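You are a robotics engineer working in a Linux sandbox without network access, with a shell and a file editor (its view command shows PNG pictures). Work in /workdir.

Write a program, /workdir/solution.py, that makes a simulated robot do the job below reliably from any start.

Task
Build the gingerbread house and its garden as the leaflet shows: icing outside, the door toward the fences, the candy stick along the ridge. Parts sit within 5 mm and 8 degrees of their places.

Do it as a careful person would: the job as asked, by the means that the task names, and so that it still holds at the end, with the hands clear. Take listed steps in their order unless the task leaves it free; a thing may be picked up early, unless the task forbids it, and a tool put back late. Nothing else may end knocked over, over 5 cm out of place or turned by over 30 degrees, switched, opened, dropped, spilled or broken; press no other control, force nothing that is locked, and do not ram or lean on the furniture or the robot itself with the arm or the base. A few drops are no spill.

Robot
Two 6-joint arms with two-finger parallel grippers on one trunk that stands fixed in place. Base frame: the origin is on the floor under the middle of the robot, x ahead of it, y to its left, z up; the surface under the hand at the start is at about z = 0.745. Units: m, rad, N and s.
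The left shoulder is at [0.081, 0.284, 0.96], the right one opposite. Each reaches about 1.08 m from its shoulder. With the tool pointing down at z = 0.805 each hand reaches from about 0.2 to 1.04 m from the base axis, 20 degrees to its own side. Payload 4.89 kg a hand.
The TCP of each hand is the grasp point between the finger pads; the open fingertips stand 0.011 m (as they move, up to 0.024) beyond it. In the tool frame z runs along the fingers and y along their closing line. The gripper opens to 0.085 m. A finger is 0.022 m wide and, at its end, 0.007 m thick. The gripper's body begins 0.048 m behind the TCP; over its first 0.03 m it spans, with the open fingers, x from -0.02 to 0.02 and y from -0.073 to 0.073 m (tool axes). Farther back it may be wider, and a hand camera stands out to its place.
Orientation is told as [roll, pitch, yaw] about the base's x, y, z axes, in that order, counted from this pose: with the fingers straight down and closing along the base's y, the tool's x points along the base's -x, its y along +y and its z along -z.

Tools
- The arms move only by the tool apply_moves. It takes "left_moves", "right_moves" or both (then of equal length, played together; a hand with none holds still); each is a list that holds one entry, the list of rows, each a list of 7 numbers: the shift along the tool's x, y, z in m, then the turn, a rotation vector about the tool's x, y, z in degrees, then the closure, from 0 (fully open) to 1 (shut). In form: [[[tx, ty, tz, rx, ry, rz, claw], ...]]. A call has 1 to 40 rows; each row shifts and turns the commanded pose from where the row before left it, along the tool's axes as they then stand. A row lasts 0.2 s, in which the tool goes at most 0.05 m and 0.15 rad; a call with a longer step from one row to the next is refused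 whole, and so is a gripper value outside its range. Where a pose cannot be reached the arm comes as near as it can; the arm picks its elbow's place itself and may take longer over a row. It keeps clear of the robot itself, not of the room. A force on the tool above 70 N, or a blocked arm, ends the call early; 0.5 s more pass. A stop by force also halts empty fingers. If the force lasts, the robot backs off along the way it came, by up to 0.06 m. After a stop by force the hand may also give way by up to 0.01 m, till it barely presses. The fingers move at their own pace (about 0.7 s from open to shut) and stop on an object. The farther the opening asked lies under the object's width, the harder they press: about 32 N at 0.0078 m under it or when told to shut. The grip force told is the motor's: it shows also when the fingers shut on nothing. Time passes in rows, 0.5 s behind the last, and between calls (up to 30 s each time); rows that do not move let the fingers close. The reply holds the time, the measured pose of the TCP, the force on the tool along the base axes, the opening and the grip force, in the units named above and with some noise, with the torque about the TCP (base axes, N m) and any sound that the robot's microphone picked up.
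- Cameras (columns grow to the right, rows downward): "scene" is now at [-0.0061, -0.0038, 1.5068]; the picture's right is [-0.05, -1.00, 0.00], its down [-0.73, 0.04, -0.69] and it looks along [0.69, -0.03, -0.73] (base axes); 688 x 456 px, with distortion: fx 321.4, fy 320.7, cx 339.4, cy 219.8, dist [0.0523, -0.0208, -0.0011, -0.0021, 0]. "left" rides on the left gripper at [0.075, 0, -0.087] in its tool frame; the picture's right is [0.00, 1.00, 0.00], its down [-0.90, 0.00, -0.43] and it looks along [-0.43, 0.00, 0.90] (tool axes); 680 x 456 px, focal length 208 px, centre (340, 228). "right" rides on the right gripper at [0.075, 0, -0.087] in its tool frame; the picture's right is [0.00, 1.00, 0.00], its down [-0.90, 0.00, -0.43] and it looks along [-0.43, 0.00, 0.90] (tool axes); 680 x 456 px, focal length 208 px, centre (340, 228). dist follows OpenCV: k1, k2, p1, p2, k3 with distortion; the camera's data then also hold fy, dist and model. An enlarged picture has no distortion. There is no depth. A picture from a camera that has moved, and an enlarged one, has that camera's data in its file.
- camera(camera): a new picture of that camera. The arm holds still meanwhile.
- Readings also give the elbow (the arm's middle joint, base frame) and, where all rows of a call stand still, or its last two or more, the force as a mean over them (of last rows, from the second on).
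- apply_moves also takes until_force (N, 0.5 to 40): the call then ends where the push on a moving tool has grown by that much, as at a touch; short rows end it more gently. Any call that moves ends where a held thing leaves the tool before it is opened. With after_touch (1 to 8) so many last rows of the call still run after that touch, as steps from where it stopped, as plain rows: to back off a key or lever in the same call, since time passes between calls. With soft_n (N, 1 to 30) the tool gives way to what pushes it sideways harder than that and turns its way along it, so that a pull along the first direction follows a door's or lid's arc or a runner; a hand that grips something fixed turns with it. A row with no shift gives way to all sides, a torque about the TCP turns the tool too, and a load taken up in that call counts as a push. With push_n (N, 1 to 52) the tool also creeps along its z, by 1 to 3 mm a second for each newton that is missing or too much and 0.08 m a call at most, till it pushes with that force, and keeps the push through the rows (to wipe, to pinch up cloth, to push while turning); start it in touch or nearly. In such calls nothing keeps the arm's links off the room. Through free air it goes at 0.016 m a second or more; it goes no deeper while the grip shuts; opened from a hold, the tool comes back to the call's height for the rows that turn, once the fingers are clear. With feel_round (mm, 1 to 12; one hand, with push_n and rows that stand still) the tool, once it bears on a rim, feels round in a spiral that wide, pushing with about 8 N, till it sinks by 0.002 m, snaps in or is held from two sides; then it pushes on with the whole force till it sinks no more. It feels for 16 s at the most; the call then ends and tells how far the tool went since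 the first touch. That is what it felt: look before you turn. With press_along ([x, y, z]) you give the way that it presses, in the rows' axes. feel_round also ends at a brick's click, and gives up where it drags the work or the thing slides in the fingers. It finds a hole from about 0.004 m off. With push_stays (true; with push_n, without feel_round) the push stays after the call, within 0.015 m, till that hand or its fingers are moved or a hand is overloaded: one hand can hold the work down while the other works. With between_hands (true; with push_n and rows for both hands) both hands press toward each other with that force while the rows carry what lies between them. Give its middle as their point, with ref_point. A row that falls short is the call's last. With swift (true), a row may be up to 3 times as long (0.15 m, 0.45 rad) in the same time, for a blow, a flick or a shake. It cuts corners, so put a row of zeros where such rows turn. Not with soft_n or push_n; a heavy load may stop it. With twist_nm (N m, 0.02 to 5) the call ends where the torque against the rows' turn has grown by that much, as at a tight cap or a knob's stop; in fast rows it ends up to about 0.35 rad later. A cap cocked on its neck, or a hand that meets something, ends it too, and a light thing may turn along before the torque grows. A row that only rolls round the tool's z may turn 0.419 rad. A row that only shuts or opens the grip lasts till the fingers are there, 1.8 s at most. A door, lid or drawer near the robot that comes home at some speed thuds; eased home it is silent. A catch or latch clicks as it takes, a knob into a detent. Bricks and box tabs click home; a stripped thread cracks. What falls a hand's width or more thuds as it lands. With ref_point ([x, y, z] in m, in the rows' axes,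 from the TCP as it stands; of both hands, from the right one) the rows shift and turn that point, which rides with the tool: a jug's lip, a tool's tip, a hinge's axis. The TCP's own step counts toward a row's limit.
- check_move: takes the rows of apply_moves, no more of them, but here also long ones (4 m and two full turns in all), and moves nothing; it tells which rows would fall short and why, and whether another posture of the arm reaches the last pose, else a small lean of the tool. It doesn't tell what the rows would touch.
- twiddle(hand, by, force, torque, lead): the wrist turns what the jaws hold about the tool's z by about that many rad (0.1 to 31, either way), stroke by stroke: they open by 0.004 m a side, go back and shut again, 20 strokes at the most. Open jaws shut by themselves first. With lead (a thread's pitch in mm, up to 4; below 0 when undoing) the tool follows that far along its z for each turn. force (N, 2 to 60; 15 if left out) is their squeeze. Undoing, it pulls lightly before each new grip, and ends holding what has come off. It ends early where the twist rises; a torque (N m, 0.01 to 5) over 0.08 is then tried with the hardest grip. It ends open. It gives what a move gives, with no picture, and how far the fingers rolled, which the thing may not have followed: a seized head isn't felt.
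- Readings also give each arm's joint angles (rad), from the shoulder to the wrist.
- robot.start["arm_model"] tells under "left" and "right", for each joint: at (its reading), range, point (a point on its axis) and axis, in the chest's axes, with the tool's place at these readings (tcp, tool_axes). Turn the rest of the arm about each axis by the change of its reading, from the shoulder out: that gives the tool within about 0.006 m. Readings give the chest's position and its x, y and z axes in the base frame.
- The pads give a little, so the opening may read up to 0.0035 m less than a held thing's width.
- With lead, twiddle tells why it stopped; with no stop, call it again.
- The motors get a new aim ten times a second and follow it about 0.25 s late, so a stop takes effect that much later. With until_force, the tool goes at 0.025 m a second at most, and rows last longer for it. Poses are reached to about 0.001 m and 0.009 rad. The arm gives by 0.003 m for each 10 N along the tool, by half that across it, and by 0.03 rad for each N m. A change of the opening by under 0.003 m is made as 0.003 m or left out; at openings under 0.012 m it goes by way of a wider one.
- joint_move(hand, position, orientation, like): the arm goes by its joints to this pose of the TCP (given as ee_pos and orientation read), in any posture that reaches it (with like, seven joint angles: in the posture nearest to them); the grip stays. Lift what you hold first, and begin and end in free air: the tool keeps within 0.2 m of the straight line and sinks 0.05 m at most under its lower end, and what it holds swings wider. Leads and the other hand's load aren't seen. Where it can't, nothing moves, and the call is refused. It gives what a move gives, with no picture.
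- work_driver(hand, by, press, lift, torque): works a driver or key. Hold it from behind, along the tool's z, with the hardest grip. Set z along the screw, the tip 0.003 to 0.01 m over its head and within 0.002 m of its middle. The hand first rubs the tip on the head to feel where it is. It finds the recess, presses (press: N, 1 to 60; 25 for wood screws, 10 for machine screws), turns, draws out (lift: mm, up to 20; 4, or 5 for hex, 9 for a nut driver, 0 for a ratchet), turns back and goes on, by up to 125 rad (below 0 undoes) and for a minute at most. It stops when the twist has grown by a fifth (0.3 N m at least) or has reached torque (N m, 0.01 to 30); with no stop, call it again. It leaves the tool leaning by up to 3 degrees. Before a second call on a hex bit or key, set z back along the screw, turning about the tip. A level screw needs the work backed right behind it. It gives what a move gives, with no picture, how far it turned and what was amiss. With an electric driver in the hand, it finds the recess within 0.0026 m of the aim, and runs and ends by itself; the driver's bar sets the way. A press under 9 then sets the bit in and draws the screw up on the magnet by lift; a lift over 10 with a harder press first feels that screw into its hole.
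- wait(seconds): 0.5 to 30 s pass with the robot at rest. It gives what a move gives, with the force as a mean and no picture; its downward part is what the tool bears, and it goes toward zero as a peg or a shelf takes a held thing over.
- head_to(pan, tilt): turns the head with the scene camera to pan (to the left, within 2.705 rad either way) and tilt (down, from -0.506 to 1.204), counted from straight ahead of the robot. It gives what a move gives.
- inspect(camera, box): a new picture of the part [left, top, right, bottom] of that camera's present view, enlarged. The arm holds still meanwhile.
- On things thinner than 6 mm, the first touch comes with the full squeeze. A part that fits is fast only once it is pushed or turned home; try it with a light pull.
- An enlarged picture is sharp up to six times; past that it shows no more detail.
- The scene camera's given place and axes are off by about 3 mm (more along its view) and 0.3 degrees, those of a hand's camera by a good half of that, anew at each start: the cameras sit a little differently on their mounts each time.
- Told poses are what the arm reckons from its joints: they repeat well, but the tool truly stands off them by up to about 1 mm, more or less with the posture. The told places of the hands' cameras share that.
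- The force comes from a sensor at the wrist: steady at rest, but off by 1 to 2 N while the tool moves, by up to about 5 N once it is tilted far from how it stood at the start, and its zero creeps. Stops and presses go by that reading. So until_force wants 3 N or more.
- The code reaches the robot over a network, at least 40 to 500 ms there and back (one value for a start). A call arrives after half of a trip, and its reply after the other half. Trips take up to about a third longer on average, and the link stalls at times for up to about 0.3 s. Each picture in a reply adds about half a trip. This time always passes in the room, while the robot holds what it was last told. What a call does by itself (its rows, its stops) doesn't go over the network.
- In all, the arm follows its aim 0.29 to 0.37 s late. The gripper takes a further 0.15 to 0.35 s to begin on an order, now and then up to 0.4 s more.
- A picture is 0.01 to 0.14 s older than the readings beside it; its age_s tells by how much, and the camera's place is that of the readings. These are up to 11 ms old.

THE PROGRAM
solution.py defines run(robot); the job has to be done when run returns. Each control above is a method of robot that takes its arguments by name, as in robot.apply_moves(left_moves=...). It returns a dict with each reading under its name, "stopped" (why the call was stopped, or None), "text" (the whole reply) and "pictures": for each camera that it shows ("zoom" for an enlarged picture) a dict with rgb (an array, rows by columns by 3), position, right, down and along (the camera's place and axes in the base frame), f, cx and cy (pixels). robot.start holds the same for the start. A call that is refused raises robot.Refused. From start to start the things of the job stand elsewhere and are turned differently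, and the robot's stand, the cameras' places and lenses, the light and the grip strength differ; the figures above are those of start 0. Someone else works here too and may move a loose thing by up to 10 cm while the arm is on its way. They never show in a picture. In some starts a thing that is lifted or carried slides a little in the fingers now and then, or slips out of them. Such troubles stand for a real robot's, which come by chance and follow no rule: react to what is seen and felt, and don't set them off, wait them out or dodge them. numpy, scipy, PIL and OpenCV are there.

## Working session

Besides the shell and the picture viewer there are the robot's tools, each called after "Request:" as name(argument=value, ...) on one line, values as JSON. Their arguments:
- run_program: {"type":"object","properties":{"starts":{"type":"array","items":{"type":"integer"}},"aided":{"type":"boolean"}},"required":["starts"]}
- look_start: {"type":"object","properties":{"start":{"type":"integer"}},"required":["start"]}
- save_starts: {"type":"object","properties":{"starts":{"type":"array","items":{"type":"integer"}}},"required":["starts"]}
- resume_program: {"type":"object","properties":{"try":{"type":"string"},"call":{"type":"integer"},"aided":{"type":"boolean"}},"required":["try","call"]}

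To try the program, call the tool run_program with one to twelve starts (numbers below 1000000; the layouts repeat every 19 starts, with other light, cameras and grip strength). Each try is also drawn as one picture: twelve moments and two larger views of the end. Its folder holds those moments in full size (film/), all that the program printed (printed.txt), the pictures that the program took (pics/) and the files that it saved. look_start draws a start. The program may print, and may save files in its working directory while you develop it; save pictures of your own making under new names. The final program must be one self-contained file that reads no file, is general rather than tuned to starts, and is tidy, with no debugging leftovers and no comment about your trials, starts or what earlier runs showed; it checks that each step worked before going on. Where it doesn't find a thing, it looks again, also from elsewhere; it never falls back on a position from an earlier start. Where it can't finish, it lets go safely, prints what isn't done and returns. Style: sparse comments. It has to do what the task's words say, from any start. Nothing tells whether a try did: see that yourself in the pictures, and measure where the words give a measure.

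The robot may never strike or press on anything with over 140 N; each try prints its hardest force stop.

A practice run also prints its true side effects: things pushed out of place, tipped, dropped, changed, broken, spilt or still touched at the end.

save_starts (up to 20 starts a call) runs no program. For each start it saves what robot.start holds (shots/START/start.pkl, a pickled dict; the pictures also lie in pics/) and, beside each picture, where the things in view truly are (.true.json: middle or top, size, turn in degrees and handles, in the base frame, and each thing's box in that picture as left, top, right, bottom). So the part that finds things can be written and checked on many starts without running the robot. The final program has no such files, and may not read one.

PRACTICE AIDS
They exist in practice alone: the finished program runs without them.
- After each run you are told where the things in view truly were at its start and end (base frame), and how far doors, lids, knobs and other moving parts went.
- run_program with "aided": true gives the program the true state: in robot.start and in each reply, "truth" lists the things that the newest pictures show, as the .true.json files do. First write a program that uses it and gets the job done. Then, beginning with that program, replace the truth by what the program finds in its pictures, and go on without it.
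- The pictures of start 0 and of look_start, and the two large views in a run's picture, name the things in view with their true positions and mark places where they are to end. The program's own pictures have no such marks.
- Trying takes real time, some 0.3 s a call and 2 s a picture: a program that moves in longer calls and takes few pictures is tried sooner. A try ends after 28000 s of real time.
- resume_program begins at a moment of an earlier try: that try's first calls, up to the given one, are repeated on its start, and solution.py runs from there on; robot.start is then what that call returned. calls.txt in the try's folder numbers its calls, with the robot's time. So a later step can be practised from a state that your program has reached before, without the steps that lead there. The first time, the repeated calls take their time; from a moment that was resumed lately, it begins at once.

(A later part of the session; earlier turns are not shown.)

```bash
cd /workdir; cat dev/src/f_plan.py
```

```text
# ---------------------------------------------------------------- grasps and ways

FLIPS = (0, 180)


class Grasp:
    """A pinch at a contact in the part's frame (z up, y the closing line); the pads end a depth under it.

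    The sizes are the part's width, then the openings to come with, to hold with and to let go with.
    With a force, the hold is tightened till it has that force. Only a firm grasp serves for building.
    """

    def __init__(self, contact, sizes, tilt, flip, depth=None, cost=0.0, firm=True, force=None):
        self.width, self.approach, self.squeeze, self.release = np.array(sizes) * MM
        self.contact, self.cost, self.firm, self.force = contact[:3, 3], cost, firm, force
        aside, beyond = 0.0, 10.0
        if depth is not None:
            lean = abs(tilt) * DEG
            aside = (11 - depth / np.sqrt(2)) * min(abs(tilt) / 45, 1)
            beyond = (depth - (11 - aside) * np.sin(lean)) / np.cos(lean)
        tip = at(-np.sign(tilt) * aside, 0, fingertip(self.width) / MM - beyond)
        self.tool = contact @ turn(Y, tilt * DEG) @ tip @ DOWN @ turn(Z, flip * DEG)


def face_grasps(kind):
    height = {"gable": 78, "side": 43, "tree": 56, "man": 55, "fence": 29}[kind]
    return [Grasp(at(x, 0, height), (7, 24, 6.1, release), tilt, flip, None, abs(x) / 10 + abs(tilt) / 15 + cost, force=1.7)
            for x in {"side": (0, -12, 12), "fence": (0, -10, 10)}.get(kind, (0,))
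            for tilt in (0, -15, 15, -30, 30, -42, 42) for flip in FLIPS for release, cost in ((16, 0), (11, 1))]


def edge_grasps(kind):
    """Pinches across a plate that lies; leaning, they can also stand it up."""
    leaning, upright = (0, -30, 30, -45, 45, -55, 55), (0, -25, 25)
    pinches = {
        "side": [(0, z, 0, 78, leaning) for z in (15, 27.5, 40)] + [(x, 27.5, 90, 55, upright) for x in (0, -16, 16)],
        "fence": [(0, 17, 0, 60, leaning), (0, 27, 0, 60, leaning)] + [(x, 18.5, 90, 37, upright) for x in (0, -15, 15)],
        "tree": [(0, 37.5, 0, 41, leaning), (0, 55.5, 0, 28.6, leaning), (0, 17.5, 0, 51, upright)],
        "man": [(0, 41, 0, 46, leaning), (0, 57.5, 0, 21, (45, 55)), (0, 9, 0, 28, upright)],
        "roof": [(0, z, 0, 73, leaning) for z in (0, -25, 25)],
        "gable": [(side * (out + 5.7) / np.sqrt(2), (out - 5.7) / np.sqrt(2), -45 * side, 7, (tilt,))
                  for side in (1, -1) for tilt, out in ((0, 84.8), (-30, 81.5), (35, 79.5), (45, 79.8), (55, 78.7))],
    }[kind]
    found = []
    for x, z, angle, width, tilts in pinches:
        for face in (1, -1):
            contact = plate_of(kind) @ at(x, 0, z) @ turn(Y, -angle * DEG) @ frame(np.c_[Z, face * X, face * Y])
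            for room in {min(12, 85 - width), 7}:
                cost = np.hypot(x, z - 30 * (kind != "roof")) / 15 + (12 - room) / 5
                sizes = width, width + room, width - 0.9, width + room
                found += [Grasp(contact, sizes, tilt, flip, 2.4, cost, False, 10 if kind == "gable" else 4)
                          for tilt in tilts for flip in FLIPS]
    return found


def lollipop_grasps(pose):
    head = at(0, 0, 46)
    if pose[2, 2] > 0.85:
        return [Grasp(head @ at(0, 0, 0, yaw), (21, 34, 15, 30), tilt, flip, 8, tilt / 20)
                for yaw in range(0, 360, 30) for tilt in (0, 20, 40) for flip in FLIPS]
    # On a lying lollipop, x runs along the stick toward its end.
    head = head @ turn(Z, np.arctan2(pose[2, 1], pose[2, 0])) @ turn(Y, np.pi / 2)
    firm = [Grasp(head, (21, approach, 15, 30), tilt, flip, depth, (34 - approach) / 6 + (8 - depth) / 2)
            for tilt in (-35, -45, -55) for flip in FLIPS for approach in (34, 28) for depth in (8, 6.5)]
    light = [Grasp(head @ turn(X, roll * DEG), (21, approach, 15, 28), tilt, flip, depth,
                   abs(roll) / 15 + (7 - depth) / 3 + (34 - approach) / 6, False)
             for roll, depth in ((0, 7), (0, 4.5), (9, 4), (-9, 4), (16, 2.5), (-16, 2.5))
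             for tilt in ((0, -20, 20, 45) if depth > 4 else (0, -25, 25)) for flip in FLIPS for approach in (34, 27)]
    askew = [Grasp(head @ at(0, 0, 0, yaw), (24, 32, 18, 30), tilt, flip, 5, 3, False)
             for yaw in (-40, -20, 20, 40) for tilt in (0, -25, 25, -45, 45) for flip in FLIPS]
    ends = [Grasp(head @ at(17, y, 0, 90), (58, 65, 53, 64), tilt, flip, depth, 4 + abs(y) / 6 + (5 - depth) / 3, False)
            for y, tilt in ((0, 0), (-6, 0), (6, 0), (0, -40), (0, 40)) for depth in (5, 2.5) for flip in FLIPS]
    return firm + light + askew + ends


def grasps(part):
    if part.kind == "lollipop":
        return lollipop_grasps(part.pose)
    if part.kind == "candy":
        top = turn(Y, np.arctan2(part.pose[2, 0], part.pose[2, 2]))
        return [Grasp(top @ at(0, y, 0, 90), (12, 24, 9, 20), tilt, flip, 3 + abs(tilt) / 15, abs(y) / 5 + abs(tilt) / 10)
                for y in (0, -10, 10, -25, 25, -40, 40) for tilt in (0, -15, 15, -30, 30) for flip in FLIPS]
    if part.kind == "roof":
        return edge_grasps("roof") + [
            Grasp(at(0, 0, 14, yaw), (15.3, 28, 11, 23), tilt, flip, 5.3, abs(tilt) / 10 + cost)
            for yaw, tilts, cost in ((90, (0,), 0), (0, (0, -15, 15, -30, 30, -45, 45), 1))
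            for tilt in tilts for flip in FLIPS]
    return face_grasps(part.kind) + edge_grasps(part.kind)


def squared(kind, hold, contact):
    """A part's pose in the tool once the pads have closed on it."""
    axis = hold[:3, 2 if kind in ("lollipop", "roof") else 1]
    flat = np.sign(axis[1]) * Y if abs(axis[1]) > 0.8 else unit(axis * (1, 0, 1)) if abs(axis[1]) < 0.45 else axis
    point = carry(hold, contact)
    return shift(point * (1, 0, 1)) @ turn(swing(axis, flat)) @ shift(-point) @ hold


def rise_over(part, grasp):
    """How far back from its grasp the hand is clear of the part."""
    lowest = carry(part.pose @ grasp.tool, gripper_shape(grasp.approach).corners)[:, 2].min()
    return float(np.clip(part.corners[:, 2].max() + 0.012 - lowest, 0.02, 0.06))


def cells(points):
    return tuple(np.clip(((points[:, :2] - GRID[0, 0]) / CELL).astype(int)[:, ::-1], 0, np.array(GRID.shape[:2]) - 1).T)


class Room:
    """What the arms have to keep clear of while one part is handled."""

    def __init__(self, world, part=None):
        self.world, self.parts = world, [other for other in world.parts if other is not part]
        self.points = self.points_of(self.parts)
        self.boxes = [(board.pose @ place, half) for board in world.boards.values() for place, half in board.shape.boxes]
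        self.leaflet = [(world.leaflet.pose @ place, half + 0.012) for place, half in world.leaflet.shape.boxes]
        self.top = self.points[:, 2].max(initial=FLOOR + 0.105)

    @staticmethod
    def points_of(parts):
        return np.vstack([np.zeros((0, 3))] + [carry(part.pose, part.shape.surface[0]) for part in parts])

    @cached_property
    def skyline(self):
        """The height of the highest thing within 2 cm of each cell of the grid."""
        heights = np.full(GRID.shape[:2], FLOOR + BOARD_TOP)
        np.maximum.at(heights, cells(self.points), self.points[:, 2])
        return cv2.dilate(heights, disc(0.04 / CELL))

    def covers(self, part):
        """Whether something lies on the part."""
        own = KDTree(self.points_of([part]))
        return any((own.query(self.points - height * Z, distance_upper_bound=1.2 * MM)[0] < 1).sum() > 12
                   for height in (0.006, 0.012, 0.02))

    def vacant(self, part, place):
        points = self.points_of([other for other in self.parts if not (place.final and other.goal)])
        return box_gap(points, [(place.pose @ shift(part.shape.middle), part.shape.half)]) > 1.5 * MM * (not place.final)

    def clearance(self, arm, T, opening, hold=None, load=None):
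        """The gap between the hand at T and the things, up to 15 mm."""
        hand = gripper_shape(opening)
        boxes = hand.boxes + ([(hold @ shift(load.shape.middle), load.shape.half)] if load else [])
        corners = carry(T, hand.corners)
        if load:
            corners = np.vstack([corners, carry(T @ hold, load.shape.surface[0][::10])])
        low, high = corners.min(0) - 0.015, corners.max(0) + 0.015
        near = self.points[((self.points > low) & (self.points < high)).all(1)]
        balls = arm.balls(T)
        gaps = [0.015, box_gap(carry(inv(T), near), boxes), box_gap(corners, self.leaflet),
                box_gap(balls[:, :3], self.leaflet) - 0.05, balls[:, 2].min() - 0.05 - TABLE - 0.015]
        if min(gaps) > 0 and balls[:, 2].min() < self.top + 0.065 and len(self.points):
            gaps.append(np.linalg.norm(self.points[::5, None] - balls[-16:, :3], axis=2).min() - 0.055)
        if min(gaps) > 0 and low[2] < FLOOR + 0.014:
            skin = carry(T, hand.surface[0])
            skin = np.vstack([skin, corners[:len(hand.corners)]])
            skin = skin[skin[:, 2] < FLOOR + 0.03]
            gaps += [box_gap(skin, self.boxes), skin[:, 2].min(initial=1) - TABLE]
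        return min(gaps)

    def aloft(self, arm, q, opening, hold=None, load=None, low=False):
        """The posture, raised till the hand and its load are over everything, or if low, over what is under them."""
        hand = gripper_shape(opening)
        points = np.vstack([hand.corners, hand.surface[0][::30], carry(hold, load.shape.surface[0][::10])]
                           if load else [hand.corners])
        points = carry(arm.pose_of(q), points)
        lack = ((self.skyline[cells(points)] if low else self.top) + 0.022 - points[:, 2]).max()
        return arm.drawn_in(q + np.r_[0, 0, max(lack, 0), 0, 0, 0])

    def free(self, arm, poses, *carried):
        return all(arm.spare(T) > -0.004 and self.clearance(arm, T, *carried) > 0.5 * MM for T in poses)

    def route(self, arm, start, end, opening, hold=None, load=None):
        """Rows from one pose to another: up, across and down; a load is kept low. None if there is no way."""
        def column(q, top):
            rises = np.linspace(0, top[2] - q[2], int((top[2] - q[2]) / 0.02) + 2)
            return [arm.drawn_in(q + np.r_[0, 0, rise, 0, 0, 0], 0) for rise in rises]

        a, b, carried = arm.posture(start), arm.posture(end), (opening, hold, load)
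        for low, inward in ((True, 0), (False, 0), (False, 0.08), (False, 0.2))[not load:]:
            count = int(max(np.linalg.norm(b[:3] - a[:3]) / 0.025, np.linalg.norm(b[3:] - a[3:]) / 0.12)) + 2 if low else 7
            across = np.array([self.aloft(arm, a + (b - a) * t - np.r_[inward * np.sin(np.pi * t), [0] * 5], *carried, low)
                               for t in np.linspace(0, 1, count)])
            if low:
                heights = maximum_filter1d(across[:, 2], 3)
                across[:, 2] = np.minimum(np.maximum.accumulate(heights), np.maximum.accumulate(heights[::-1])[::-1])
            across = [arm.drawn_in(q) for q in across]
            down = column(b, across[-1])[::-1]
            if not self.free(arm, arm.sweep(down)[::-1], *carried):
                return None
            if self.free(arm, arm.sweep(across), *carried):
                return arm.sweep(column(a, across[0]) + across + down) + [end]
        return None

    def reaches(self, arm, T, opening, distance):
        """Whether the empty hand can come to a pose from its home, and leave it."""
        out = backed(T, distance)
        return self.free(arm, line(out, T, 0.015), opening) and self.route(arm, arm.home, out, opening)


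class Place:
    """A pose for a part on a board: in a slot of some depth, or laid down. It is final if the leaflet shows it."""

    def __init__(self, board, local, slot, final=False):
        self.board, self.local, self.final = board, local, final
        self.depth = BOARD_TOP - min(local[2, 3], 0) if slot else 0.0
        self.hover = self.depth + 0.006 if slot else 0.014
        self.foot = carry(inv(local), local[:3, 3] * (1, 1, 0))

    @property
    def pose(self):
        return self.board.pose @ self.local


def final_places(world, part, goals):
    return [Place(world.boards["base"], T, kind not in ("roof", "candy"), True)
            for kind, mark, place in goals if (kind, mark) == (part.kind, part.mark) for T in likenesses(kind, place)]


def rests(world, part, awkward):
    """Places where a part can wait to be taken anew; from the awkward ones it cannot go straight to the house."""
    kind, boards = part.kind, world.boards
    slots = [(boards[name], T @ at(0, 0, 0, yaw), OUTLINES[other][0][0]) for name in ("rack", "tray")
             for other, T in SLOTS[name] if other in OUTLINES for yaw in FLIPS]
    if kind == "lollipop" and not awkward:
        roll = np.arctan2(part.pose[2, 1], part.pose[2, 0])
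        lying = [turn(Y, tilt * DEG) @ turn(Z, np.pi - roll) @ shift(0, 0, -HEAD_AT) for tilt in (96, 106)]
        spots = [("rack", x, y) for x in (-70, 0, 70) for y in (-62.5, 2.5, 67.5)]
        spots += [("tray", x, y) for x in (-60, 20) for y in (-20, 50)]
        return [Place(boards[name], at(x, y, 10.5, yaw) @ at(-4, 0) @ T, False)
                for name, x, y in spots for yaw in (55, 90, 125, 235, 270, 305) for T in lying]
    if kind == "candy" and not awkward:
        top = turn(Y, -np.arctan2(part.pose[2, 0], part.pose[2, 2]))
        return [Place(boards["tray"], at(103, 45, 14, yaw) @ top, False) for yaw in FLIPS]
    if kind == "roof" and not awkward:
        return [Place(boards["tray"], at(x, y, 0, yaw + flip), False) for flip in FLIPS
                for x, y, yaw in ((-77, 45, 0), (28, 45, 0), (-30, -20, 90), (-30, 70, 90))]
    if kind == "roof":
        return [Place(board, T @ at(0, 3.5, 65) @ turn(X, np.pi / 2) @ at(0, 0, 0, flip), True)
                for board, T, half in slots if half > 37 for flip in FLIPS]
    if kind in OUTLINES and not awkward:
        return [Place(board, T, True) for board, T, half in slots if half >= OUTLINES[kind][0][0]]
    spots = [("base", x, y, 13.5) for x in (-60, 0, 60) for y in (-40, 35)]
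    spots += [("tray", x, y, 3.5) for x in (-60, 15) for y in (-10, 60)]
    return [Place(boards[name], at(x, y, z, yaw) @ turn(X, face * np.pi / 2) @ shift(-part.shape.middle), False)
            for name, x, y, z in spots for yaw in range(0, 360, 45) for face in (1, -1) if kind in OUTLINES]


class Plan:
    def __init__(self, arm, part, grasp, place, cost):
        self.arm, self.part, self.grasp, self.place, self.cost = arm, part, grasp, place, cost


def cheapest(plans):
    return min(filter(None, plans), key=lambda plan: plan.cost, default=None)


def crowding(gap_size):
    return np.inf if gap_size < 0.7 * MM else 3 * max(1 - gap_size / (5 * MM), 0) ** 2


class Planner:
    """Chooses arms, grasps and places.

    Its mishaps are poses of the tool at which a step has failed. Only when bold does it draw a part from under another.
    """

    def __init__(self, world, arms, eye):
        self.world, self.arms, self.eye, self.mishaps, self.bold = world, arms, eye, [], False

    def strain(self, arm, T, rise):
        """The cost of a pose for its lean and for want of reach; infinite where it cannot be taken."""
        lean = np.arccos(np.clip(-T[2, 2], -1, 1))
        spare = min(arm.spare(T), arm.spare(raised(T, rise))) if lean < 66 * DEG else -1
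        if spare < 0:
            return np.inf
        failed = sum(np.less(gap(T, mishap), (0.07, 0.17)).all() for mishap in self.mishaps)
        return (lean / (35 * DEG)) ** 2 + 2 * max(1 - spare / 0.02, 0) + 5 * failed

    def blindness(self, room, plan):
        """The cost of a plan for hiding a lollipop's foot, over its hole, from the head and from the hand."""
        pose = raised(plan.place.pose, plan.place.hover)
        T, foot = pose @ plan.grasp.tool, carry(pose, np.array([[0, 0, -0.001]]))
        bodies = [*room.parts, Body(plan.part.shape, pose), Body(gripper_shape(0.02, False), T)]
        return 1.5 * hidden(self.eye, foot, bodies, plan.arm.balls(T))[0] + 2.5 * hidden(carry(T, LENS), foot, bodies)[0]

    def takes(self, room, part, firm):
        """The arms and grasps with which a part can be taken, and their costs."""
        found = []
        for grasp in grasps(part) if self.bold or not room.covers(part) else ():
            T = part.pose @ grasp.tool
            for arm in self.arms if grasp.firm or not firm else ():
                cost = grasp.cost + self.strain(arm, T, rise_over(part, grasp))
                if cost < np.inf:
                    found.append((arm, grasp, cost + crowding(room.clearance(arm, T, grasp.approach))))
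        return [take for take in found if take[2] < np.inf]

    def move(self, room, part, takes, places):
        """The cheapest of the takes together with one of the places, with free routes."""
        plans = []
        drafts = [Plan(arm, part, grasp, place, cost + self.strain(arm, place.pose @ grasp.tool, place.hover))
                  for place in places if takes and room.vacant(part, place)
                  for arm, grasp, cost in takes if grasp.firm or not place.final]
        for plan in sorted(drafts, key=lambda plan: plan.cost):
            if plan.cost == np.inf or len(plans) >= 8 and plan.cost > sorted(p.cost for p in plans)[3]:
                break
            plan.cost += crowding(room.clearance(plan.arm, plan.place.pose @ plan.grasp.tool, plan.grasp.release))
            if plan.cost < np.inf:
                if part.kind == "lollipop" and plan.place.depth:
                    plan.cost += self.blindness(room, plan)
                plans.append(plan)
        for plan in sorted(plans, key=lambda plan: plan.cost)[:12]:
            arm, grasp = plan.arm, plan.grasp
            pick, put = part.pose @ grasp.tool, plan.place.pose @ grasp.tool
            if (room.route(arm, pick, raised(put, plan.place.hover), grasp.width, inv(grasp.tool), part)
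                    and room.reaches(arm, put, grasp.release, 0.03)
                    and (arm.load and grasp is arm.grasp or room.reaches(arm, pick, grasp.approach, 0.03))):
                return plan
        return None

    def way(self, room, part, places, moves, takes=None):
        """The first move of a cheap way to one of the places in so many moves."""
        takes = takes or self.takes(room, part, moves == 1 and all(place.final for place in places))
        if moves == 1 or not takes:
            return self.move(room, part, takes, places)
        ranked, plans, start = [], [], part.pose
        some = sorted(takes, key=lambda take: take[2])[::len(takes) // 60 + 1]
        for rest in rests(self.world, part, moves == 3):
            ease = min(cost + self.strain(arm, rest.pose @ grasp.tool, rest.hover) for arm, grasp, cost in some)
            ranked.append((ease + 3 * gap(rest.pose, start)[0], rest))
        for ease, rest in sorted(ranked, key=lambda entry: entry[0]):
            first = ease < np.inf and len(plans) < 5 and self.move(room, part, takes, [rest])
            if first:
                part.pose = rest.pose
                second = self.way(room, part, places, moves - 1)
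                part.pose = start
                if second:
                    first.cost += second.cost + 2
                    plans.append(first)
        return cheapest(plans)

    def onward(self, parts, goals):
        """The next move for one of the parts: toward its goal if that is open, else off the base."""
        best = None
        for moves in (1, 2, 3):
            for part in parts:
                held = [(arm, arm.grasp, 0.0) for arm in self.arms if arm.load is part]
                places = final_places(self.world, part, goals)
                if places or moves == 1:
                    room = Room(self.world, part)
                    best = cheapest([best, self.way(room, part, places or rests(self.world, part, False), moves, held)])
            if best and best.cost < 10 * moves:
                break
        return best

    def clearing(self, part, goals):
        """A move that takes a neighbour out of the way of a part that cannot be moved."""
        world = self.world
        spots = [part.middle] + [place.pose[:3, 3] for place in final_places(world, part, goals)]
        near = {other: np.linalg.norm(spots - other.middle, axis=1).min() for other in world.parts
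                if other is not part and not (other.goal and other.kind in ("gable", "side", "roof"))}
        for other in sorted(near, key=near.get)[:4]:
            world.parts.remove(other)
            helps = self.onward([part], goals)
            world.parts.append(other)
            far = [rest for rest in rests(world, other, False) if gap(rest.pose, part.pose)[0] > 0.12]
            plan = helps and self.way(Room(world, other), other, far, 1)
            if plan:
                return plan
        return None

    def choose(self):
        """The best move toward the step that is due. Parts that lie astray on the base come first."""
        world, goals = self.world, self.world.open_goals()
        due = [[part for part in world.parts if not part.goal and (part.kind, part.mark) == sort]
               for sort in dict.fromkeys(goal[:2] for goal in goals)]
        for self.bold in (False, True):
            plans = chain((self.onward(parts, goals) for parts in (world.strays(), *due)),
                          (self.clearing(part, goals) for part in chain(*due)))
            for plan in filter(None, plans):
                return plan
        return None
```

```bash
cd /workdir; cat dev/src/g_build.py; cat dev/devlib.py dev/sab.py
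```

```text
# ---------------------------------------------------------------- the work

PECKS = [(0, 0), (0, 0), (1, 0), (-1, 0), (0, 0.8), (0, -0.8), (1.8, 0.4), (-1.8, -0.4), (1, -0.9), (-1, 0.9),
         (1, 1), (-1, -1), (2.6, 0), (-2.6, 0), (0, 1.7), (0, -1.7)]
PATIENCE = 9


class Builder:
    def __init__(self, robot):
        self.robot, self.world, self.planner = robot, World(), None
        self.patience, self.most = PATIENCE, 0
        self.arms = [Arm(robot, "left"), Arm(robot, "right")]
        self.cameras = {arm: Camera(robot, arm.name, robot.start["pictures"][arm.name], self.arms) for arm in self.arms}
        for arm in self.arms:
            arm.opening = 0.024
            arm.follow(arm.sweep([arm.posture(arm.pose), arm.posture(arm.home)]))
        robot.head_to(pan=0.0, tilt=0.85)
        self.scene = Camera(robot, "scene", robot.camera(camera="scene")["pictures"]["scene"], self.arms)

    @property
    def base(self):
        return self.world.boards["base"]

    def travel(self, arm, T, stop=None, alone=False, **options):
        """Takes a hand to a pose, or stops over it: "low" over what is under it, or "high" over everything."""
        if not alone:
            self.park([other for other in self.arms if other is not arm])
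        room = Room(self.world, arm.load)
        carried = round(max(arm.width if arm.load else 0, arm.opening), 3), arm.hold, arm.load
        if stop:
            T = arm.pose_of(room.aloft(arm, arm.posture(T), *carried, stop == "low"))
        poses = room.route(arm, arm.pose, T, *carried)
        if poses is None:
            raise Mishap("there is no free way for the arm")
        stopped = arm.follow(poses, **options)
        self.check_grip(arm)
        if stopped:
            raise Mishap("the arm was stopped on its way")

    def check_grip(self, arm, trouble=Trouble):
        if arm.load:
            part, arm.load.pose = arm.load, arm.pose @ arm.hold
            if not arm.holds():
                self.world.forget(part)
                arm.release()
                raise trouble(f"a {part.kind} slipped out of the fingers")

    def park(self, arms):
        for arm in arms:
            if arm.load:
                self.travel(arm, frame(arm.pose[:3, :3], (0.64, 0.42 * arm.side, 0.85)), "high", alone=True)
            elif gap(arm.pose, arm.home)[0] > 0.02:
                self.travel(arm, arm.home, alone=True)

    def look_over(self, arm, points, height, spin=0):
        """A view of the points from about over them, as near as the arm gets."""
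        q = np.r_[points.mean(0)[:2], height + HAND, 0, np.pi / 2, spin * DEG]
        q[:2] -= 0.06 * arm.pose_of(q)[:2, 0]
        self.travel(arm, arm.pose_of(arm.drawn_in(q, 0.01)))
        return self.cameras[arm].look(points)

    def nearest_arm(self, point):
        return min(self.arms, key=lambda arm: np.linalg.norm(arm.shoulder - point) + bool(arm.load))

    def overview(self):
        whole = np.vstack([around((0.72, y), 0.3, TABLE, 1.0) for y in (-0.38, 0.32)])
        tiles = [around((0.68, y), 0.22, TABLE, TABLE + 0.08) for y in (0.34, -0.04, -0.42)]
        return [self.scene.look(points) for points in (whole, *tiles)]

    def calibrate(self):
        """Finds the boards, and how the cameras truly sit, from views with the wrists turned."""
        if self.world.leaflet:
            self.park(self.arms)
        world, scene = World(), self.scene
        for camera in (scene, *self.cameras.values()):
            camera.pose = np.eye(4)
        views = self.overview()
        world.find_boards(views, SLOTS)
        self.world, views, boards = world, views[1:], list(world.boards.values())

        def adopt(true):
            change = level(true) @ inv(self.base.pose)
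            scene.pose = inv(views[0].told) @ change @ views[0].told @ scene.pose
            for body in (*boards, *views[:3], *world.parts, world.leaflet):
                body.pose = change @ body.pose
            for board in boards:
                board.pose, board.error = level(board.pose), slack((1.5, 1.5, 0), (0, 0, 0.4))

        adopt(self.base.pose)
        scene.balance(views, self.base)
        refine(views, boards, cameras=[scene])
        world.find_parts(views)
        for arm in self.arms:
            own = [self.look_over(arm, self.base.corners, *pose) for pose in ((0.93, -100), (1.02, 0), (0.93, 100))]
            self.cameras[arm].balance(own, self.base)
            fits = [locate([view], Body(self.base.shape, self.base.pose, slack((5, 5, 2), (0.2, 0.2, 0.6))))
                    for view in own]
            note('calib', [(fmt(f.pose), round(f.score, 2)) for f in fits])  # DEV
            if min(fit.score for fit in fits) < 0.6:
                raise Trouble("a hand's camera did not find the base")
            if arm is self.arms[0]:
                adopt(self.base.pose @ to_pose(np.mean([to_twist(inv(self.base.pose) @ fit.pose) for fit in fits], 0)))
            views += own
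            refine(views, [self.base], world.others(self.base), [scene, *self.cameras.values()],
                   widths=(5, 3, 2, 1.3, 0.8))
            note('calib', fmt(self.base.pose), round(self.base.score, 2), fmt(scene.pose), fmt(self.cameras[arm].pose))  # DEV
            if self.base.score < 0.88:
                raise Trouble("the cameras do not agree on the base")
        world.parts, self.planner = [], Planner(world, self.arms, scene.whole.pose[:3, 3])

    def watch(self, points, arm=None):
        """Views of the points by the head, if a hand is at work, and by the parked hands."""
        cameras = [self.scene] * bool(arm) + [self.cameras[other] for other in self.arms if other is not arm]
        views = [camera.look(points) for camera in cameras]
        for view in views:
            view.error = slack(1, 0.1)
        return views

    def survey(self):
        """Looks over the table with the arms aside."""
        self.park(self.arms)
        world, held = self.world, [arm.load for arm in self.arms]
        whole, *tiles = self.overview()
        sides = self.watch(np.vstack([self.base.corners, around(self.base.middle, 0.05, TABLE, TABLE + 0.12)]))
        lost = [name for name, board in world.boards.items() if not world.track(tiles, board, 2, sides * (name == "base"))]
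        world.find_boards([whole, *tiles], lost)
        world.review(tiles + sides, held)
        world.find_parts(tiles + sides)
        show('survey', tiles + sides, world.others())  # DEV
        note('SURVEY missing', {k: world.missing(k) for k in COUNTS if world.missing(k)}, 'placed', sum(bool(p.goal) for p in world.parts))  # DEV

    def search(self, kind):
        """Measures the loose parts of a kind, and looks for missing ones with the hands' cameras."""
        world = self.world
        spots = [np.array([x, y, TABLE]) for y in (0.14, 0.38, -0.1, -0.36) for x in (0.56, 0.8)]
        spots += [carry(self.base.pose, np.array([x, y, 0])) for x in (-0.09, 0.09) for y in (-0.05, 0.12)]
        if kind in world.last_seen:
            last = world.last_seen[kind][:3, 3]
            spots = sorted([last, *spots], key=lambda spot: np.linalg.norm(spot - last))
        while True:
            for part in list(world.parts):
                if part.kind == kind and not part.goal and not part.studied and (part.plain or not part.board):
                    self.study(part)
            if world.missing(kind) <= 0 or not spots:
                return
            area = around(spots.pop(0), 0.17, TABLE, TABLE)
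            world.find_parts([self.look_over(self.nearest_arm(area.mean(0)), area, 0.97)])

    def study(self, part):
        """Measures a loose part, or reads a wall's icing, from close by."""
        world, arm, found = self.world, self.nearest_arm(part.middle), copy(part)
        area = np.vstack([part.corners, around(part.middle, 0.045, TABLE, TABLE)])
        self.park(self.arms)
        standing = part.kind in OUTLINES and abs(part.pose[2, 1]) < 0.5
        views = [self.scene.look(area)] + [self.look_over(arm, area + step * part.pose[:3, 1] * standing, 0.89, spin)
                                           for step, spin in ((-0.06, -70), (0.06, 70))]
        part.expect(2.5, 6).fit(views, world.others(part))
        if part.score < 0.7 and not part.board:
            world.rethink(part, views)
        note('study', part.kind, part.middle / MM, part.pose[:3, 2], round(part.score, 2), round(part.match, 2), part.count, part.spread / slack(1, 1))  # DEV
        show('study_' + part.kind, views, [part], world.others())  # DEV
        part.studied = True
        if not (part.seen and part.score > 0.55):
            world.parts.remove(part)
            world.dismissed.append(found)
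        world.sort_out(views)

    def measure(self, arm, points, board):
        """Views of the points by the hand and by those who watch, with their board, or the nearest, refitted."""
        centre, world = points.mean(0), self.world
        own = [self.cameras[arm].look(np.vstack([points, around(centre, 0.09, TABLE, TABLE)]))]
        own[0].error = slack(0.02, 0.003)
        watching = self.watch(np.vstack([points, around(centre, 0.06, TABLE, TABLE + 0.016)]), arm)
        near = board or min(world.boards.values(), key=lambda other: np.linalg.norm(other.middle - centre))
        if np.linalg.norm(near.middle - centre) < 0.22 and not world.track(own, near, 1.2, watching) and board:
            show('lost', own + watching, [board], world.others())  # DEV
            raise Trouble("a board is not where it was")
        return own + watching

    def recheck(self, arm, part):
        """Refits a part that is about to be taken."""
        world, views = self.world, self.measure(arm, part.corners, part.board)
        (part.expect_slot() if part.board else part.expect(1, 1.5)).fit(views, world.others(part))
        note('fetch', part.kind, fmt(part.pose), round(part.score, 2), round(part.match, 2), part.count)  # DEV
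        show('fetch_' + part.kind, views, [part] + [part.board] * bool(part.board), world.others())  # DEV
        if not part.seen:
            world.forget(part)
            raise Trouble(f"a {part.kind} is not where it was")

    def fetch(self, plan):
        arm, part, grasp = plan.arm, plan.part, plan.grasp
        arm.opening, rise = grasp.approach, rise_over(part, grasp)
        self.travel(arm, backed(part.pose @ grasp.tool, rise), "high")
        self.recheck(arm, part)
        self.travel(arm, backed(part.pose @ grasp.tool, rise), until_force=6)
        self.recheck(arm, part)
        T, tips = part.pose @ grasp.tool, fingertip(grasp.width) * Z
        if Room(self.world, part).clearance(arm, T, grasp.approach) < 0.3 * MM:
            raise Mishap("there is no room for the fingers")
        up = way_out(T)
        arm.turn_to(backed(T, rise), 0.015)
        stopped = (arm.lower(backed(T, 0.007), tips, 0.005, up, until_force=5)
                   or arm.lower(T, tips, 0.0015, up, until_force=4))
        blocked = stopped and (arm.pose - T)[:3, 3] @ up > (0.002 if grasp.firm else 0.0013)
        if not blocked:
            arm.pinch(grasp)
        if blocked or not (arm.holds() and abs(arm.width - grasp.width) < 0.0036):
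            part.studied = False
            arm.grip(grasp.approach)
            arm.rise(rise, 0.008, up)
            raise Mishap("the fingers met something" if blocked else "the grip missed")
        arm.load, arm.grasp, arm.hold = part, grasp, squared(part.kind, inv(arm.pose) @ part.pose, grasp.contact)
        part.board = part.goal = None
        note('hold', fmt(inv(arm.pose) @ part.pose @ grasp.tool))  # DEV
        stopped = arm.rise(0.016)
        self.check_grip(arm, Mishap)
        if stopped:
            raise Mishap("the part did not come up")

    def sight(self, arm, place, unhidden=False):
        """Measures the held part against the place's board; tells whether it sits in the hand as it did.

        A large slide is only believed where nothing hides the part.
        """
        part, world, contact = arm.load, self.world, carry(arm.hold, arm.grasp.contact)
        part.pose = arm.pose @ arm.hold
        views = self.measure(arm, np.vstack([part.corners, carry(place.pose, part.shape.corners)]), place.board)
        give = 0.3 if part.kind in OUTLINES and arm.grasp.firm else 1.5
        part.pivot = inv(arm.hold) @ shift(contact)
        errors = [slack((mm, 0.4, mm), (give, deg, give)) for mm, deg in ((0.7, 0.7), (2.5, 3), (6, 12))]
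        if not part.refit(views, world.others(part), errors) and unhidden:
            swung = [copy(part) for _ in range(17)]
            for k, trial in enumerate(swung, 1):
                trial.pose = arm.pose @ shift(contact) @ turn(Y, 20 * k * DEG) @ shift(-contact) @ arm.hold
                trial.error = errors[-1]
            best = max(swung, key=lambda trial: trial.fit(views, world.others(part)))
            if best.seen:
                vars(part).update(vars(best))
        hold = inv(arm.pose) @ part.pose
        slide = np.linalg.norm(carry(hold - arm.hold, part.shape.corners)[:, ::2], axis=1).max()
        note('sight', part.kind, fmt(inv(arm.hold) @ hold), round(part.score, 2), round(part.match, 2), 'SLID' * bool(slide > 0.0022), 'high' * unhidden)  # DEV
        show('sight_' + part.kind, views, [part, place.board], world.others(part))  # DEV
        if unhidden and not part.seen and part.match < 0.6:
            self.set_down(arm)
            raise Mishap("the part is not in the hand as it was")
        if part.seen and (unhidden or slide < 0.0022):
            arm.hold = hold
        return part.seen and slide < 0.0022

    def hover(self, arm, place, stop):
        """Brings the held part over a place, measuring it on the way and there; tells whether it sat still."""
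        self.travel(arm, raised(place.pose @ inv(arm.hold), place.hover), stop)
        if not self.sight(arm, place, stop == "high") and stop == "low":
            return False
        self.travel(arm, raised(place.pose @ inv(arm.hold), place.hover), until_force=6)
        return self.sight(arm, place)

    def seat(self, arm, pose, drops):
        """The tool's pose that has the held part at a pose, or as little over it as the fingers need."""
        room = Room(self.world, arm.load)
        for drop in drops:
            T = raised(pose, drop) @ inv(arm.hold)
            if arm.spare(T) > -0.003 and room.clearance(arm, T, arm.grasp.release) > 0.2 * MM:
                return T
        raise Mishap("there is no room for the fingers")

    def insert(self, arm, place):
        """Sets the held part into its slot, trying beside it where it lands on the rim."""
        def height():
            return (arm.pose @ arm.hold)[2, 3] - place.pose[2, 3]

        drops = np.arange(0, place.depth - 0.004, 0.0015)
        for x, y in PECKS:
            self.seat(arm, place.pose, drops)
            T, foot = place.pose @ at(x, y) @ inv(arm.hold), carry(arm.hold, place.foot)
            arm.turn_to(raised(T, place.hover))
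            stopped = arm.lower(raised(T, place.depth + 0.0025), foot, 0.004, until_force=4)
            note('over', (x, y), fmt(inv(place.pose) @ arm.pose @ arm.hold))  # DEV
            free = arm.force[2]
            stopped = stopped or arm.lower(raised(T, place.depth - 0.004), foot, 0.0013, until_force=3)
            self.check_grip(arm)
            steady = not (stopped or arm.force[2] > free + 0.7) or self.sight(arm, place)
            if steady and height() < place.depth - 0.0022:
                depth = arm.pose[2, 3] - self.seat(arm, place.pose, drops)[2, 3]
                arm.lower(raised(arm.pose, -depth - 0.0005), foot, 0.0016, until_force=5)
                note('down', fmt(inv(place.pose) @ arm.pose @ arm.hold))  # DEV
                return
            arm.rise(place.hover - height())
            if not steady:
                self.hover(arm, place, "high")
        raise Mishap("the part did not go into its slot")

    def lay(self, arm, place):
        T, middle = self.seat(arm, place.pose, np.arange(0, 0.005, 0.001)), carry(arm.hold, arm.load.shape.middle)
        arm.turn_to(raised(T, place.hover))
        if not arm.lower(raised(T, 0.007), middle, 0.004, until_force=4):
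            arm.lower(raised(T, 0.002 if arm.load.kind == "candy" else -0.001), middle, 0.0013, until_force=3)
        note('laid', fmt(inv(place.pose) @ arm.pose @ arm.hold))  # DEV
        self.check_grip(arm)
        if arm.pose[2, 3] > T[2, 3] + 0.004:
            raise Mishap("the part met something")

    def put(self, plan):
        arm, part, place, world = plan.arm, plan.part, plan.place, self.world
        if not self.hover(arm, place, "low"):
            self.hover(arm, place, "high")
        if place.depth:
            self.insert(arm, place)
        else:
            self.lay(arm, place)
        part.pose, part.studied = place.pose, False
        arm.release()
        arm.rise(rise_over(part, arm.grasp), 0.008, way_out(arm.pose))
        views = self.measure(arm, part.corners, place.board)
        seen = part.refit(views, world.others(part), [part.expect(*error).error for error in ((0.8, 1), (3, 5))])
        note('placed', part.kind, fmt(inv(place.pose) @ part.pose), round(part.score, 2), round(part.match, 2))  # DEV
        show('placed_' + part.kind, views, [part, place.board], world.others())  # DEV
        if not seen:
            world.forget(part)
            raise Mishap(f"a {part.kind} did not stay where it was put")
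        world.sort_out(views)
        if part.sits_at(place.pose):
            part.board, part.studied = place.board if place.depth or place.final else None, not part.plain

    def set_down(self, arm):
        """Lets go of a part, however it is held, at the most open spot of the trays."""
        part, world = arm.load, self.world
        spots = np.mgrid[-0.07:0.08:0.035, -0.07:0.08:0.035, 0.004:0.005].reshape(3, -1).T
        spots = np.vstack([carry(world.boards[name].pose, spots) for name in ("rack", "tray")])
        gaps = np.linalg.norm(spots[:, None] - Room(world, part).points[::20], axis=2).min(1, initial=0.1)
        for spot in spots[np.argsort(-gaps)]:
            hand = carry(arm.pose, gripper_shape(round(arm.width, 3)).corners)
            low = min(carry(arm.pose @ arm.hold, part.shape.corners)[:, 2].min(), hand[:, 2].min())
            T = shift(spot - np.r_[arm.pose[:2, 3], low]) @ arm.pose
            if min(arm.spare(T), arm.spare(raised(T, 0.1))) > 0.01:
                self.travel(arm, raised(T, 0.04), until_force=4)
                arm.go(T, 0.003, until_force=3)
                break
        part.pose = arm.pose @ arm.hold
        world.forget(part)
        arm.release()
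        arm.rise(0.06, 0.008, way_out(arm.pose))

    def next_plan(self):
        world, planner = self.world, self.planner
        for arm in [arm for arm in self.arms if arm.load]:
            arm.load.pose, arm.grasp = arm.pose @ arm.hold, copy(arm.grasp)
            arm.grasp.tool = inv(arm.hold)
            plan = planner.onward([arm.load], world.open_goals())
            if plan:
                return plan
            self.set_down(arm)
        for kind in dict.fromkeys([*(part.kind for part in world.strays()), *world.last_seen,
                                   *(goal[0] for goal in world.open_goals())]):
            self.search(kind)
        pickle.dump(dump_world(world), open('w%03d.pkl' % Recorder.n, 'wb'))  # DEV
        return planner.choose()

    def carry_out(self, plan):
        note('PLAN', plan.part.kind, plan.arm.name, round(plan.cost, 1), fmt(plan.grasp.tool), plan.grasp.approach.round(3), plan.grasp.release.round(3), 'to', 'FINAL' if plan.place.final else 'rest', fmt(plan.place.local), 'lean', [round(np.arccos(min(1, -(T @ plan.grasp.tool)[2, 2])) / DEG) for T in (plan.part.pose, plan.place.pose)])  # DEV
        for step, pose in [(self.fetch, plan.part.pose), (self.put, plan.place.pose)][bool(plan.arm.load):]:
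            try:
                step(plan)
            except Mishap:
                self.planner.mishaps.append(pose @ plan.grasp.tool)
                raise

    def advance(self):
        """Looks over the table, then builds on; tells whether it had found everything in its place."""
        for arm in self.arms:
            self.check_grip(arm)
        if not self.planner:
            self.calibrate()
        self.survey()
        if not self.world.open_goals():
            return True
        for _ in range(24):
            plan = self.next_plan()
            if not self.world.open_goals():
                break
            if not plan:
                self.patience -= 2
                raise Trouble("no part was found that can be moved on")
            self.carry_out(plan)
            placed = sum(bool(part.goal) for part in self.world.parts)
            if placed > self.most:
                self.patience, self.most = PATIENCE, placed
        return False

    def build(self):
        while self.patience > 0:
            self.patience -= 1
            try:
                if self.advance():
                    return
            except (Trouble, self.robot.Refused) as trouble:
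                note('TROUBLE', trouble)  # DEV
                print(f"Looking again: {trouble}.")
        with suppress(Trouble, self.robot.Refused):
            for arm in [arm for arm in self.arms if arm.load]:
                self.set_down(arm)
            self.park(self.arms)
        filled = [part.goal for part in self.world.parts]
        left = [goal[0] for goal in chain(*STEPS) if not any(goal is other for other in filled)]
        print("Not done:", ", ".join(left) or "the last look at the whole")


def run(robot):
    robot = Recorder(robot)  # DEV
    Builder(robot).build()


import pickle, time, os
T0 = time.time()
def note(*a):
    with np.printoptions(precision=2, suppress=True, linewidth=250, legacy='1.25'):
        a = [' '.join(str(x).split()).replace('[ ', '[') if isinstance(x, np.ndarray) else x for x in a]
        print(*a, file=open('log.txt', 'a'))
def fmt(T):
    d = to_twist(T); return np.r_[d[:3] / MM, d[3:] / DEG]
def log(arm, r, options):
    extra = [(k, v) for k, v in r.items() if not k.startswith(('left_', 'right_', 'left j', 'right j', 'chest', 'head')) and k not in ('t', 'text', 'stopped', 'pictures', 'truth')]
    note('    #%d' % Recorder.n, r['t'], arm.name[0], arm.pose[:3, 3] / MM, 'F', arm.force, 'w %.1f' % (arm.width / MM), 'g', r[arm.name + '_grip_force'], options or '', (r['stopped'] or '')[:110].replace('the force on the tool changed by as much as was asked', 'TOUCH').split('; the command')[0], [k for k, v in extra if not k.startswith('stopped in')] or '')
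def show(tag, views, bodies, blockers=()):
    ims = []
    for view in views:
        im = view.rgb[:, :, ::-1].clip(0, 255).astype(np.uint8).copy()
        for b in bodies:
            _, uv, n, t = edge_samples(view, b, [*bodies, *blockers], 6)
            if not len(uv): continue
            off, w = edge_peaks(edge_strength(view, uv, n, t, 4))
            for p, o in zip(uv.round().astype(int), ((w > 0.12) & (abs(off) < 1.5)).any(1)):
                cv2.circle(im, (int(p[0]), int(p[1])), 1, (0, 255, 0) if o else (255, 0, 255), -1)
        ims.append(cv2.resize(im, (680, 456)))
    ims += [ims[0] * 0] * (len(ims) % 2)
    cv2.imwrite('s%03d_%s.jpg' % (Recorder.n, tag), np.vstack([np.hstack(ims[k:k + 2]) for k in range(0, len(ims), 2)]))
class Recorder:
    n = 0
    def __init__(s, robot):
        s.r = robot; s.start = robot.start; s.Refused = robot.Refused; s.f = None if os.environ.get('REPLAY') else open('calls.pkl', 'wb'); s.dump('start', {}, robot.start); s.seen = [robot.start.get('truth') or []]; Recorder.it = s
    def dump(s, name, kw, reply):
        if not s.f: return
        r = dict(reply); r['pictures'] = {k: {**p, 'rgb': cv2.imencode('.jpg', p['rgb'], [1, 95, cv2.IMWRITE_JPEG_SAMPLING_FACTOR, cv2.IMWRITE_JPEG_SAMPLING_FACTOR_444])[1]} for k, p in (r.get('pictures') or {}).items()}
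        pickle.dump((name, kw, r), s.f); s.f.flush()
    @property
    def truth(s): return s.seen[-1]
    def truths(s, n):
        return list({(t['name'], tuple(t['centre'])): t for L in s.seen[-n:] for t in (L['things'] if isinstance(L, dict) else L)}.values())
    def __getattr__(s, name):
        def call(**kw):
            reply = getattr(s.r, name)(**kw); Recorder.n += 1; s.dump(name, kw, reply)
            if reply.get('pictures') and reply.get('truth') is not None: s.seen = s.seen[-9:] + [reply['truth']]
            return reply
        return call
def pack(v):
    d = {k: x for k, x in vars(v).items() if k not in ('rgb', 'camera', 'hands', 'closed')}
    d['jpg'] = cv2.imencode('.png', (v.rgb * 0.75).clip(0, 255).round().astype(np.uint8))[1]
    d['hands'] = [(h.shape.key, h.pose) for h in v.hands]; d['name'] = v.camera.name
    return d
def dump_world(w):
    return dict(boards={n: b.pose for n, b in w.boards.items()}, leaflet=w.leaflet.pose,
                parts=[(p.kind, p.pose, next((n for n, b in w.boards.items() if b is p.board), None), p.mark) for p in w.parts])
_gs = gripper_shape
def gripper_shape(*key):
    s = _gs(*key); s.key = key; return s


SAB = dict(p=0.3, done=set(), armed=False, rng=None)
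_put, _follow = Builder.put, Arm.follow
def put(self, plan):
    if SAB['rng'] is None: SAB['rng'] = np.random.default_rng(int(abs(self.robot.start['left_ee_pos'][0]) * 1e5) + 1)
    if self.most not in SAB['done'] and plan.place.final:
        SAB['done'].add(self.most); SAB['armed'] = SAB['rng'].random() < SAB['p']
    return _put(self, plan)
def follow(self, poses, **options):
    if SAB['armed'] and self.load and len(poses) > 4:
        SAB['armed'] = False; k = SAB['rng'].integers(1, len(poses) - 2)
        _follow(self, poses[:k]); self.opening = self.grasp.approach
        note('SABOTAGE', self.load.kind, k, len(poses), (self.pose @ self.hold)[:3, 3] / MM)
        _follow(self, [self.pose] + poses[k:k + 2]); return True
    return _follow(self, poses, **options)
Builder.put, Arm.follow = put, follow
```

View /workdir/start0/pics/000_scene.png

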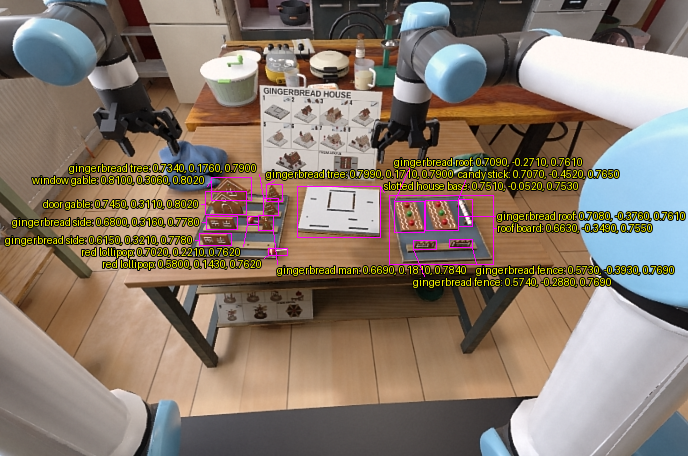

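```bash
cd /workdir; cat dev/dg.sh dev/lg.sh dev/sh.py dev/dropview.py dev/replay.py dev/ed.py; ls runs/026_start14 | head -20; grep -n -E "SABOTAGE|PLAN|TROUBLE" runs/026_start14/log.txt | head -30
```

```text
# digest: only what is unusual
for r in "$@"; do echo "== $r"; grep -E "^(PLAN|TROUBLE|SAB|study|SURVEY|  rethink|over \([^0]|over \(0, [^0])|SLID" /workdir/runs/$r/log.txt | awk '/^PLAN/{ if ($0 ~ /FINAL/) {printf "[%s %s]\n", $2, $4} else print $1,$2,$3,$4,"rest",$(NF-1),$NF; next} /^study/{print $1,$2,$3,$4,$5,"|",$(NF-8),$(NF-7); next} /^sight/{print "slid",$3,$4,$5,$NF; next} {print}' | tr '\n' ';' | sed 's/;TROUBLE/\nTROUBLE/g; s/;SAB/\nSAB/g' | cut -c1-${W:-900}; echo; done
# lg.sh run [pattern to drop]
sed -n '/^PLAN/,$p' /workdir/runs/$1/log.txt | grep -v -E "^(slot|loose|still|leaflet|icing)" | grep -v -E "${2:-zzzz}"
import cv2,numpy as np,sys,glob
# sh.py scale run:n run:n ...
ims=[]
for a in sys.argv[2:]:
    run,n=a.split(':'); f=glob.glob(f'/workdir/runs/{run}/s{int(n):03d}_*.jpg')[0]; a=cv2.imread(f)
    t=[a[y:y+456,x:x+680] for y in range(0,a.shape[0],456) for x in (0,680)][:3]; t+=[t[0]*0]*(3-len(t)); ims.append(np.hstack(t))
s=float(sys.argv[1]); cv2.imwrite('/workdir/v/a.png',cv2.resize(np.vstack(ims),None,fx=s,fy=s,interpolation=cv2.INTER_AREA))
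exec(open('/workdir/dev/replay.py').read())
def unpack(d):
    v = View.__new__(View); vars(v).update(d); v.rgb = cv2.imdecode(d['jpg'], 1).astype(np.float32) / 0.75
    v.hands = [Body(gripper_shape(*k), T) for k, T in d['hands']]; v.camera = None; v.closed = {}; return v
def world_of(d):
    w = World(); w.boards = {n: Body(SHAPES[n], T) for n, T in d['boards'].items()}; w.leaflet = Body(SHAPES['leaflet'], d['leaflet'])
    for k, T, b, m in d['parts']:
        p = Part(k, T, w.boards.get(b)); p.mark = m; w.parts.append(p)
    return w
def load(run, n):
    d = pickle.load(open(f'/workdir/runs/{run}/drop_{n}.pkl', 'rb')); d['views'] = [unpack(v) for v in d['views']]; d['world'] = world_of(d['world']); return d
def u8(v): return v.rgb[:, :, ::-1].clip(0, 255).astype(np.uint8).copy()
class Fake:
    start = {f'{s}_{k}': v for s in ('left', 'right') for k, v in dict(orientation=[0, 0, 0], ee_pos=[0.6, 0, 1], grip_width=0.085, grip_force=0, ft_force=[0, 0, 0]).items()}
def planner_of(w):
    for p in w.parts: p.plain = False
    w.sort_out([]); return Planner(w, [Arm(Fake, 'left'), Arm(Fake, 'right')], np.array([0, 0, 1.5]))
def built(w, n, keep=()):
    """the first n parts in their places"""
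    w.parts = list(keep)
    for k, m, T in list(chain(*STEPS))[:n]:
        p = Part(k, w.boards['base'].pose @ T, w.boards['base']); p.mark = m; w.parts.append(p)
def tell(plan):
    if not plan: return None
    return ' '.join(map(str, (plan.part.kind, plan.arm.name, round(plan.cost, 1), fmt(plan.grasp.tool), plan.grasp.width.round(3), plan.grasp.approach.round(3), 'FINAL' if plan.place.final else 'rest', fmt(plan.place.local), [round(np.arccos(min(1, -(T @ plan.grasp.tool)[2, 2])) / DEG) for T in (plan.part.pose, plan.place.pose)])))
# usage: exec this; r = Replay('runs/013_start5'); run code with it inside /tmp/rp
import pickle,os,sys,glob,time
os.environ['REPLAY']='1'; os.makedirs('/tmp/rp',exist_ok=True); os.chdir('/tmp/rp'); os.system('rm -f /tmp/rp/*')
for f in sorted(glob.glob('/workdir/dev/src/*.py'))+['/workdir/dev/devlib.py']: exec(compile(open(f).read(),f,'exec'))
np.set_printoptions(precision=2,suppress=True,linewidth=200)
class End(Exception): pass
class Replay:
    class Refused(Exception): pass
    def __init__(s,run):
        s.L=[]; f=open(f'/workdir/runs/{run}/calls.pkl','rb')
        try:
            while 1: s.L.append(pickle.load(f))
        except EOFError: pass
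        s.k=0; s.start=s.get(0)
    def get(s,k):
        r=dict(s.L[k][2]); r['pictures']={c:{**p,'rgb':cv2.imdecode(p['rgb'],1)} for c,p in r['pictures'].items()}; return r
    def __getattr__(s,name):
        def call(**kw):
            if name=='apply_moves':
                if s.k+1>=len(s.L): raise End
                if s.L[s.k+1][0]!=name:
                    return s.get(max(k for k in range(s.k+1) if s.L[k][0] in(name,'start')))
            else:
                while s.k+1<len(s.L) and s.L[s.k+1][0]!=name: s.k+=1
            s.k+=1
            if s.k>=len(s.L): raise End
            return s.get(s.k)
        return call
def sheet(ims,c,name='a',s=1):
    ims=[cv2.resize(i,None,fx=s,fy=s,interpolation=cv2.INTER_AREA) for i in ims]
    H=max(i.shape[0] for i in ims);W=max(i.shape[1] for i in ims)
    o=np.zeros((H*((len(ims)+c-1)//c),W*c,3),np.uint8)
    for k,i in enumerate(ims): o[k//c*H:k//c*H+i.shape[0],k%c*W:k%c*W+i.shape[1]]=i
    cv2.imwrite(f'/workdir/v/{name}.png',o)

def sub(p, pairs):
    p='/workdir/dev/src/'+p; s=open(p).read()
    for a,b in pairs:
        assert s.count(a)==1,(p,a,s.count(a))
        s=s.replace(a,b)
    open(p,'w').write(s)
def between(p,a,b,new):
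    p='/workdir/dev/src/'+p; s=open(p).read(); assert s.count(a)==1,(a,s.count(a)); i=s.index(a); j=s.index(b,i+1) if b else len(s)
    open(p,'w').write(s[:i]+new+s[j:])
calls.pkl
calls.txt
film
film.png
log.txt
pics
printed.txt
s028_survey.jpg
s032_fetch_gable.jpg
s036_fetch_gable.jpg
s046_sight_gable.jpg
s050_sight_gable.jpg
s058_placed_gable.jpg
s062_fetch_gable.jpg
s066_fetch_gable.jpg
s083_survey.jpg
s088_study_gable.jpg
s104_study_gable.jpg
s117_study_tree.jpg
s136_study_tree.jpg
78:PLAN gable right 0.0 [0. 0. 92.25 0. 180. 0. ] 0.024 0.016 to FINAL [0. -12.5 -2. 0. 0. 0. ] lean [0, 0]
115:PLAN gable right 1.4 [3.69 0. 91.77 -0. -165. -0. ] 0.024 0.016 to FINAL [0. 82.5 -2. 0. 0. 180. ] lean [15, 15]
130:SABOTAGE gable 6 32 [783.38 130.61 789.72]
133:TROUBLE a gable slipped out of the fingers
336:PLAN gable left 10.1 [-67.08 22.53 59.02 -90. 127.28 -90. ] 0.019 0.019 to rest [-50. 35. 0. 0. 0. 0.] lean [33, 60]
380:TROUBLE a gable did not stay where it was put
497:PLAN gable right 0.0 [0. 0. 92.25 0. 180. 0. ] 0.024 0.016 to FINAL [0. 82.5 -2. 0. 0. 180. ] lean [1, 0]
502:TROUBLE a gable is not where it was
576:TROUBLE there is no free way for the arm
658:TROUBLE no part was found that can be moved on
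751:PLAN gable right 0.0 [0. 0. 92.25 0. 180. 0. ] 0.024 0.016 to FINAL [0. 82.5 -2. 0. 0. 180. ] lean [1, 0]
756:TROUBLE a gable is not where it was
835:PLAN gable right 0.0 [0. 0. 92.25 0. 180. 0. ] 0.024 0.016 to FINAL [0. 82.5 -2. 0. 0. 180. ] lean [1, 0]
840:TROUBLE a gable is not where it was
923:PLAN gable right 0.0 [0. 0. 92.25 0. 180. 0. ] 0.024 0.016 to FINAL [0. 82.5 -2. 0. 0. 180. ] lean [1, 0]
928:TROUBLE a gable is not where it was
```

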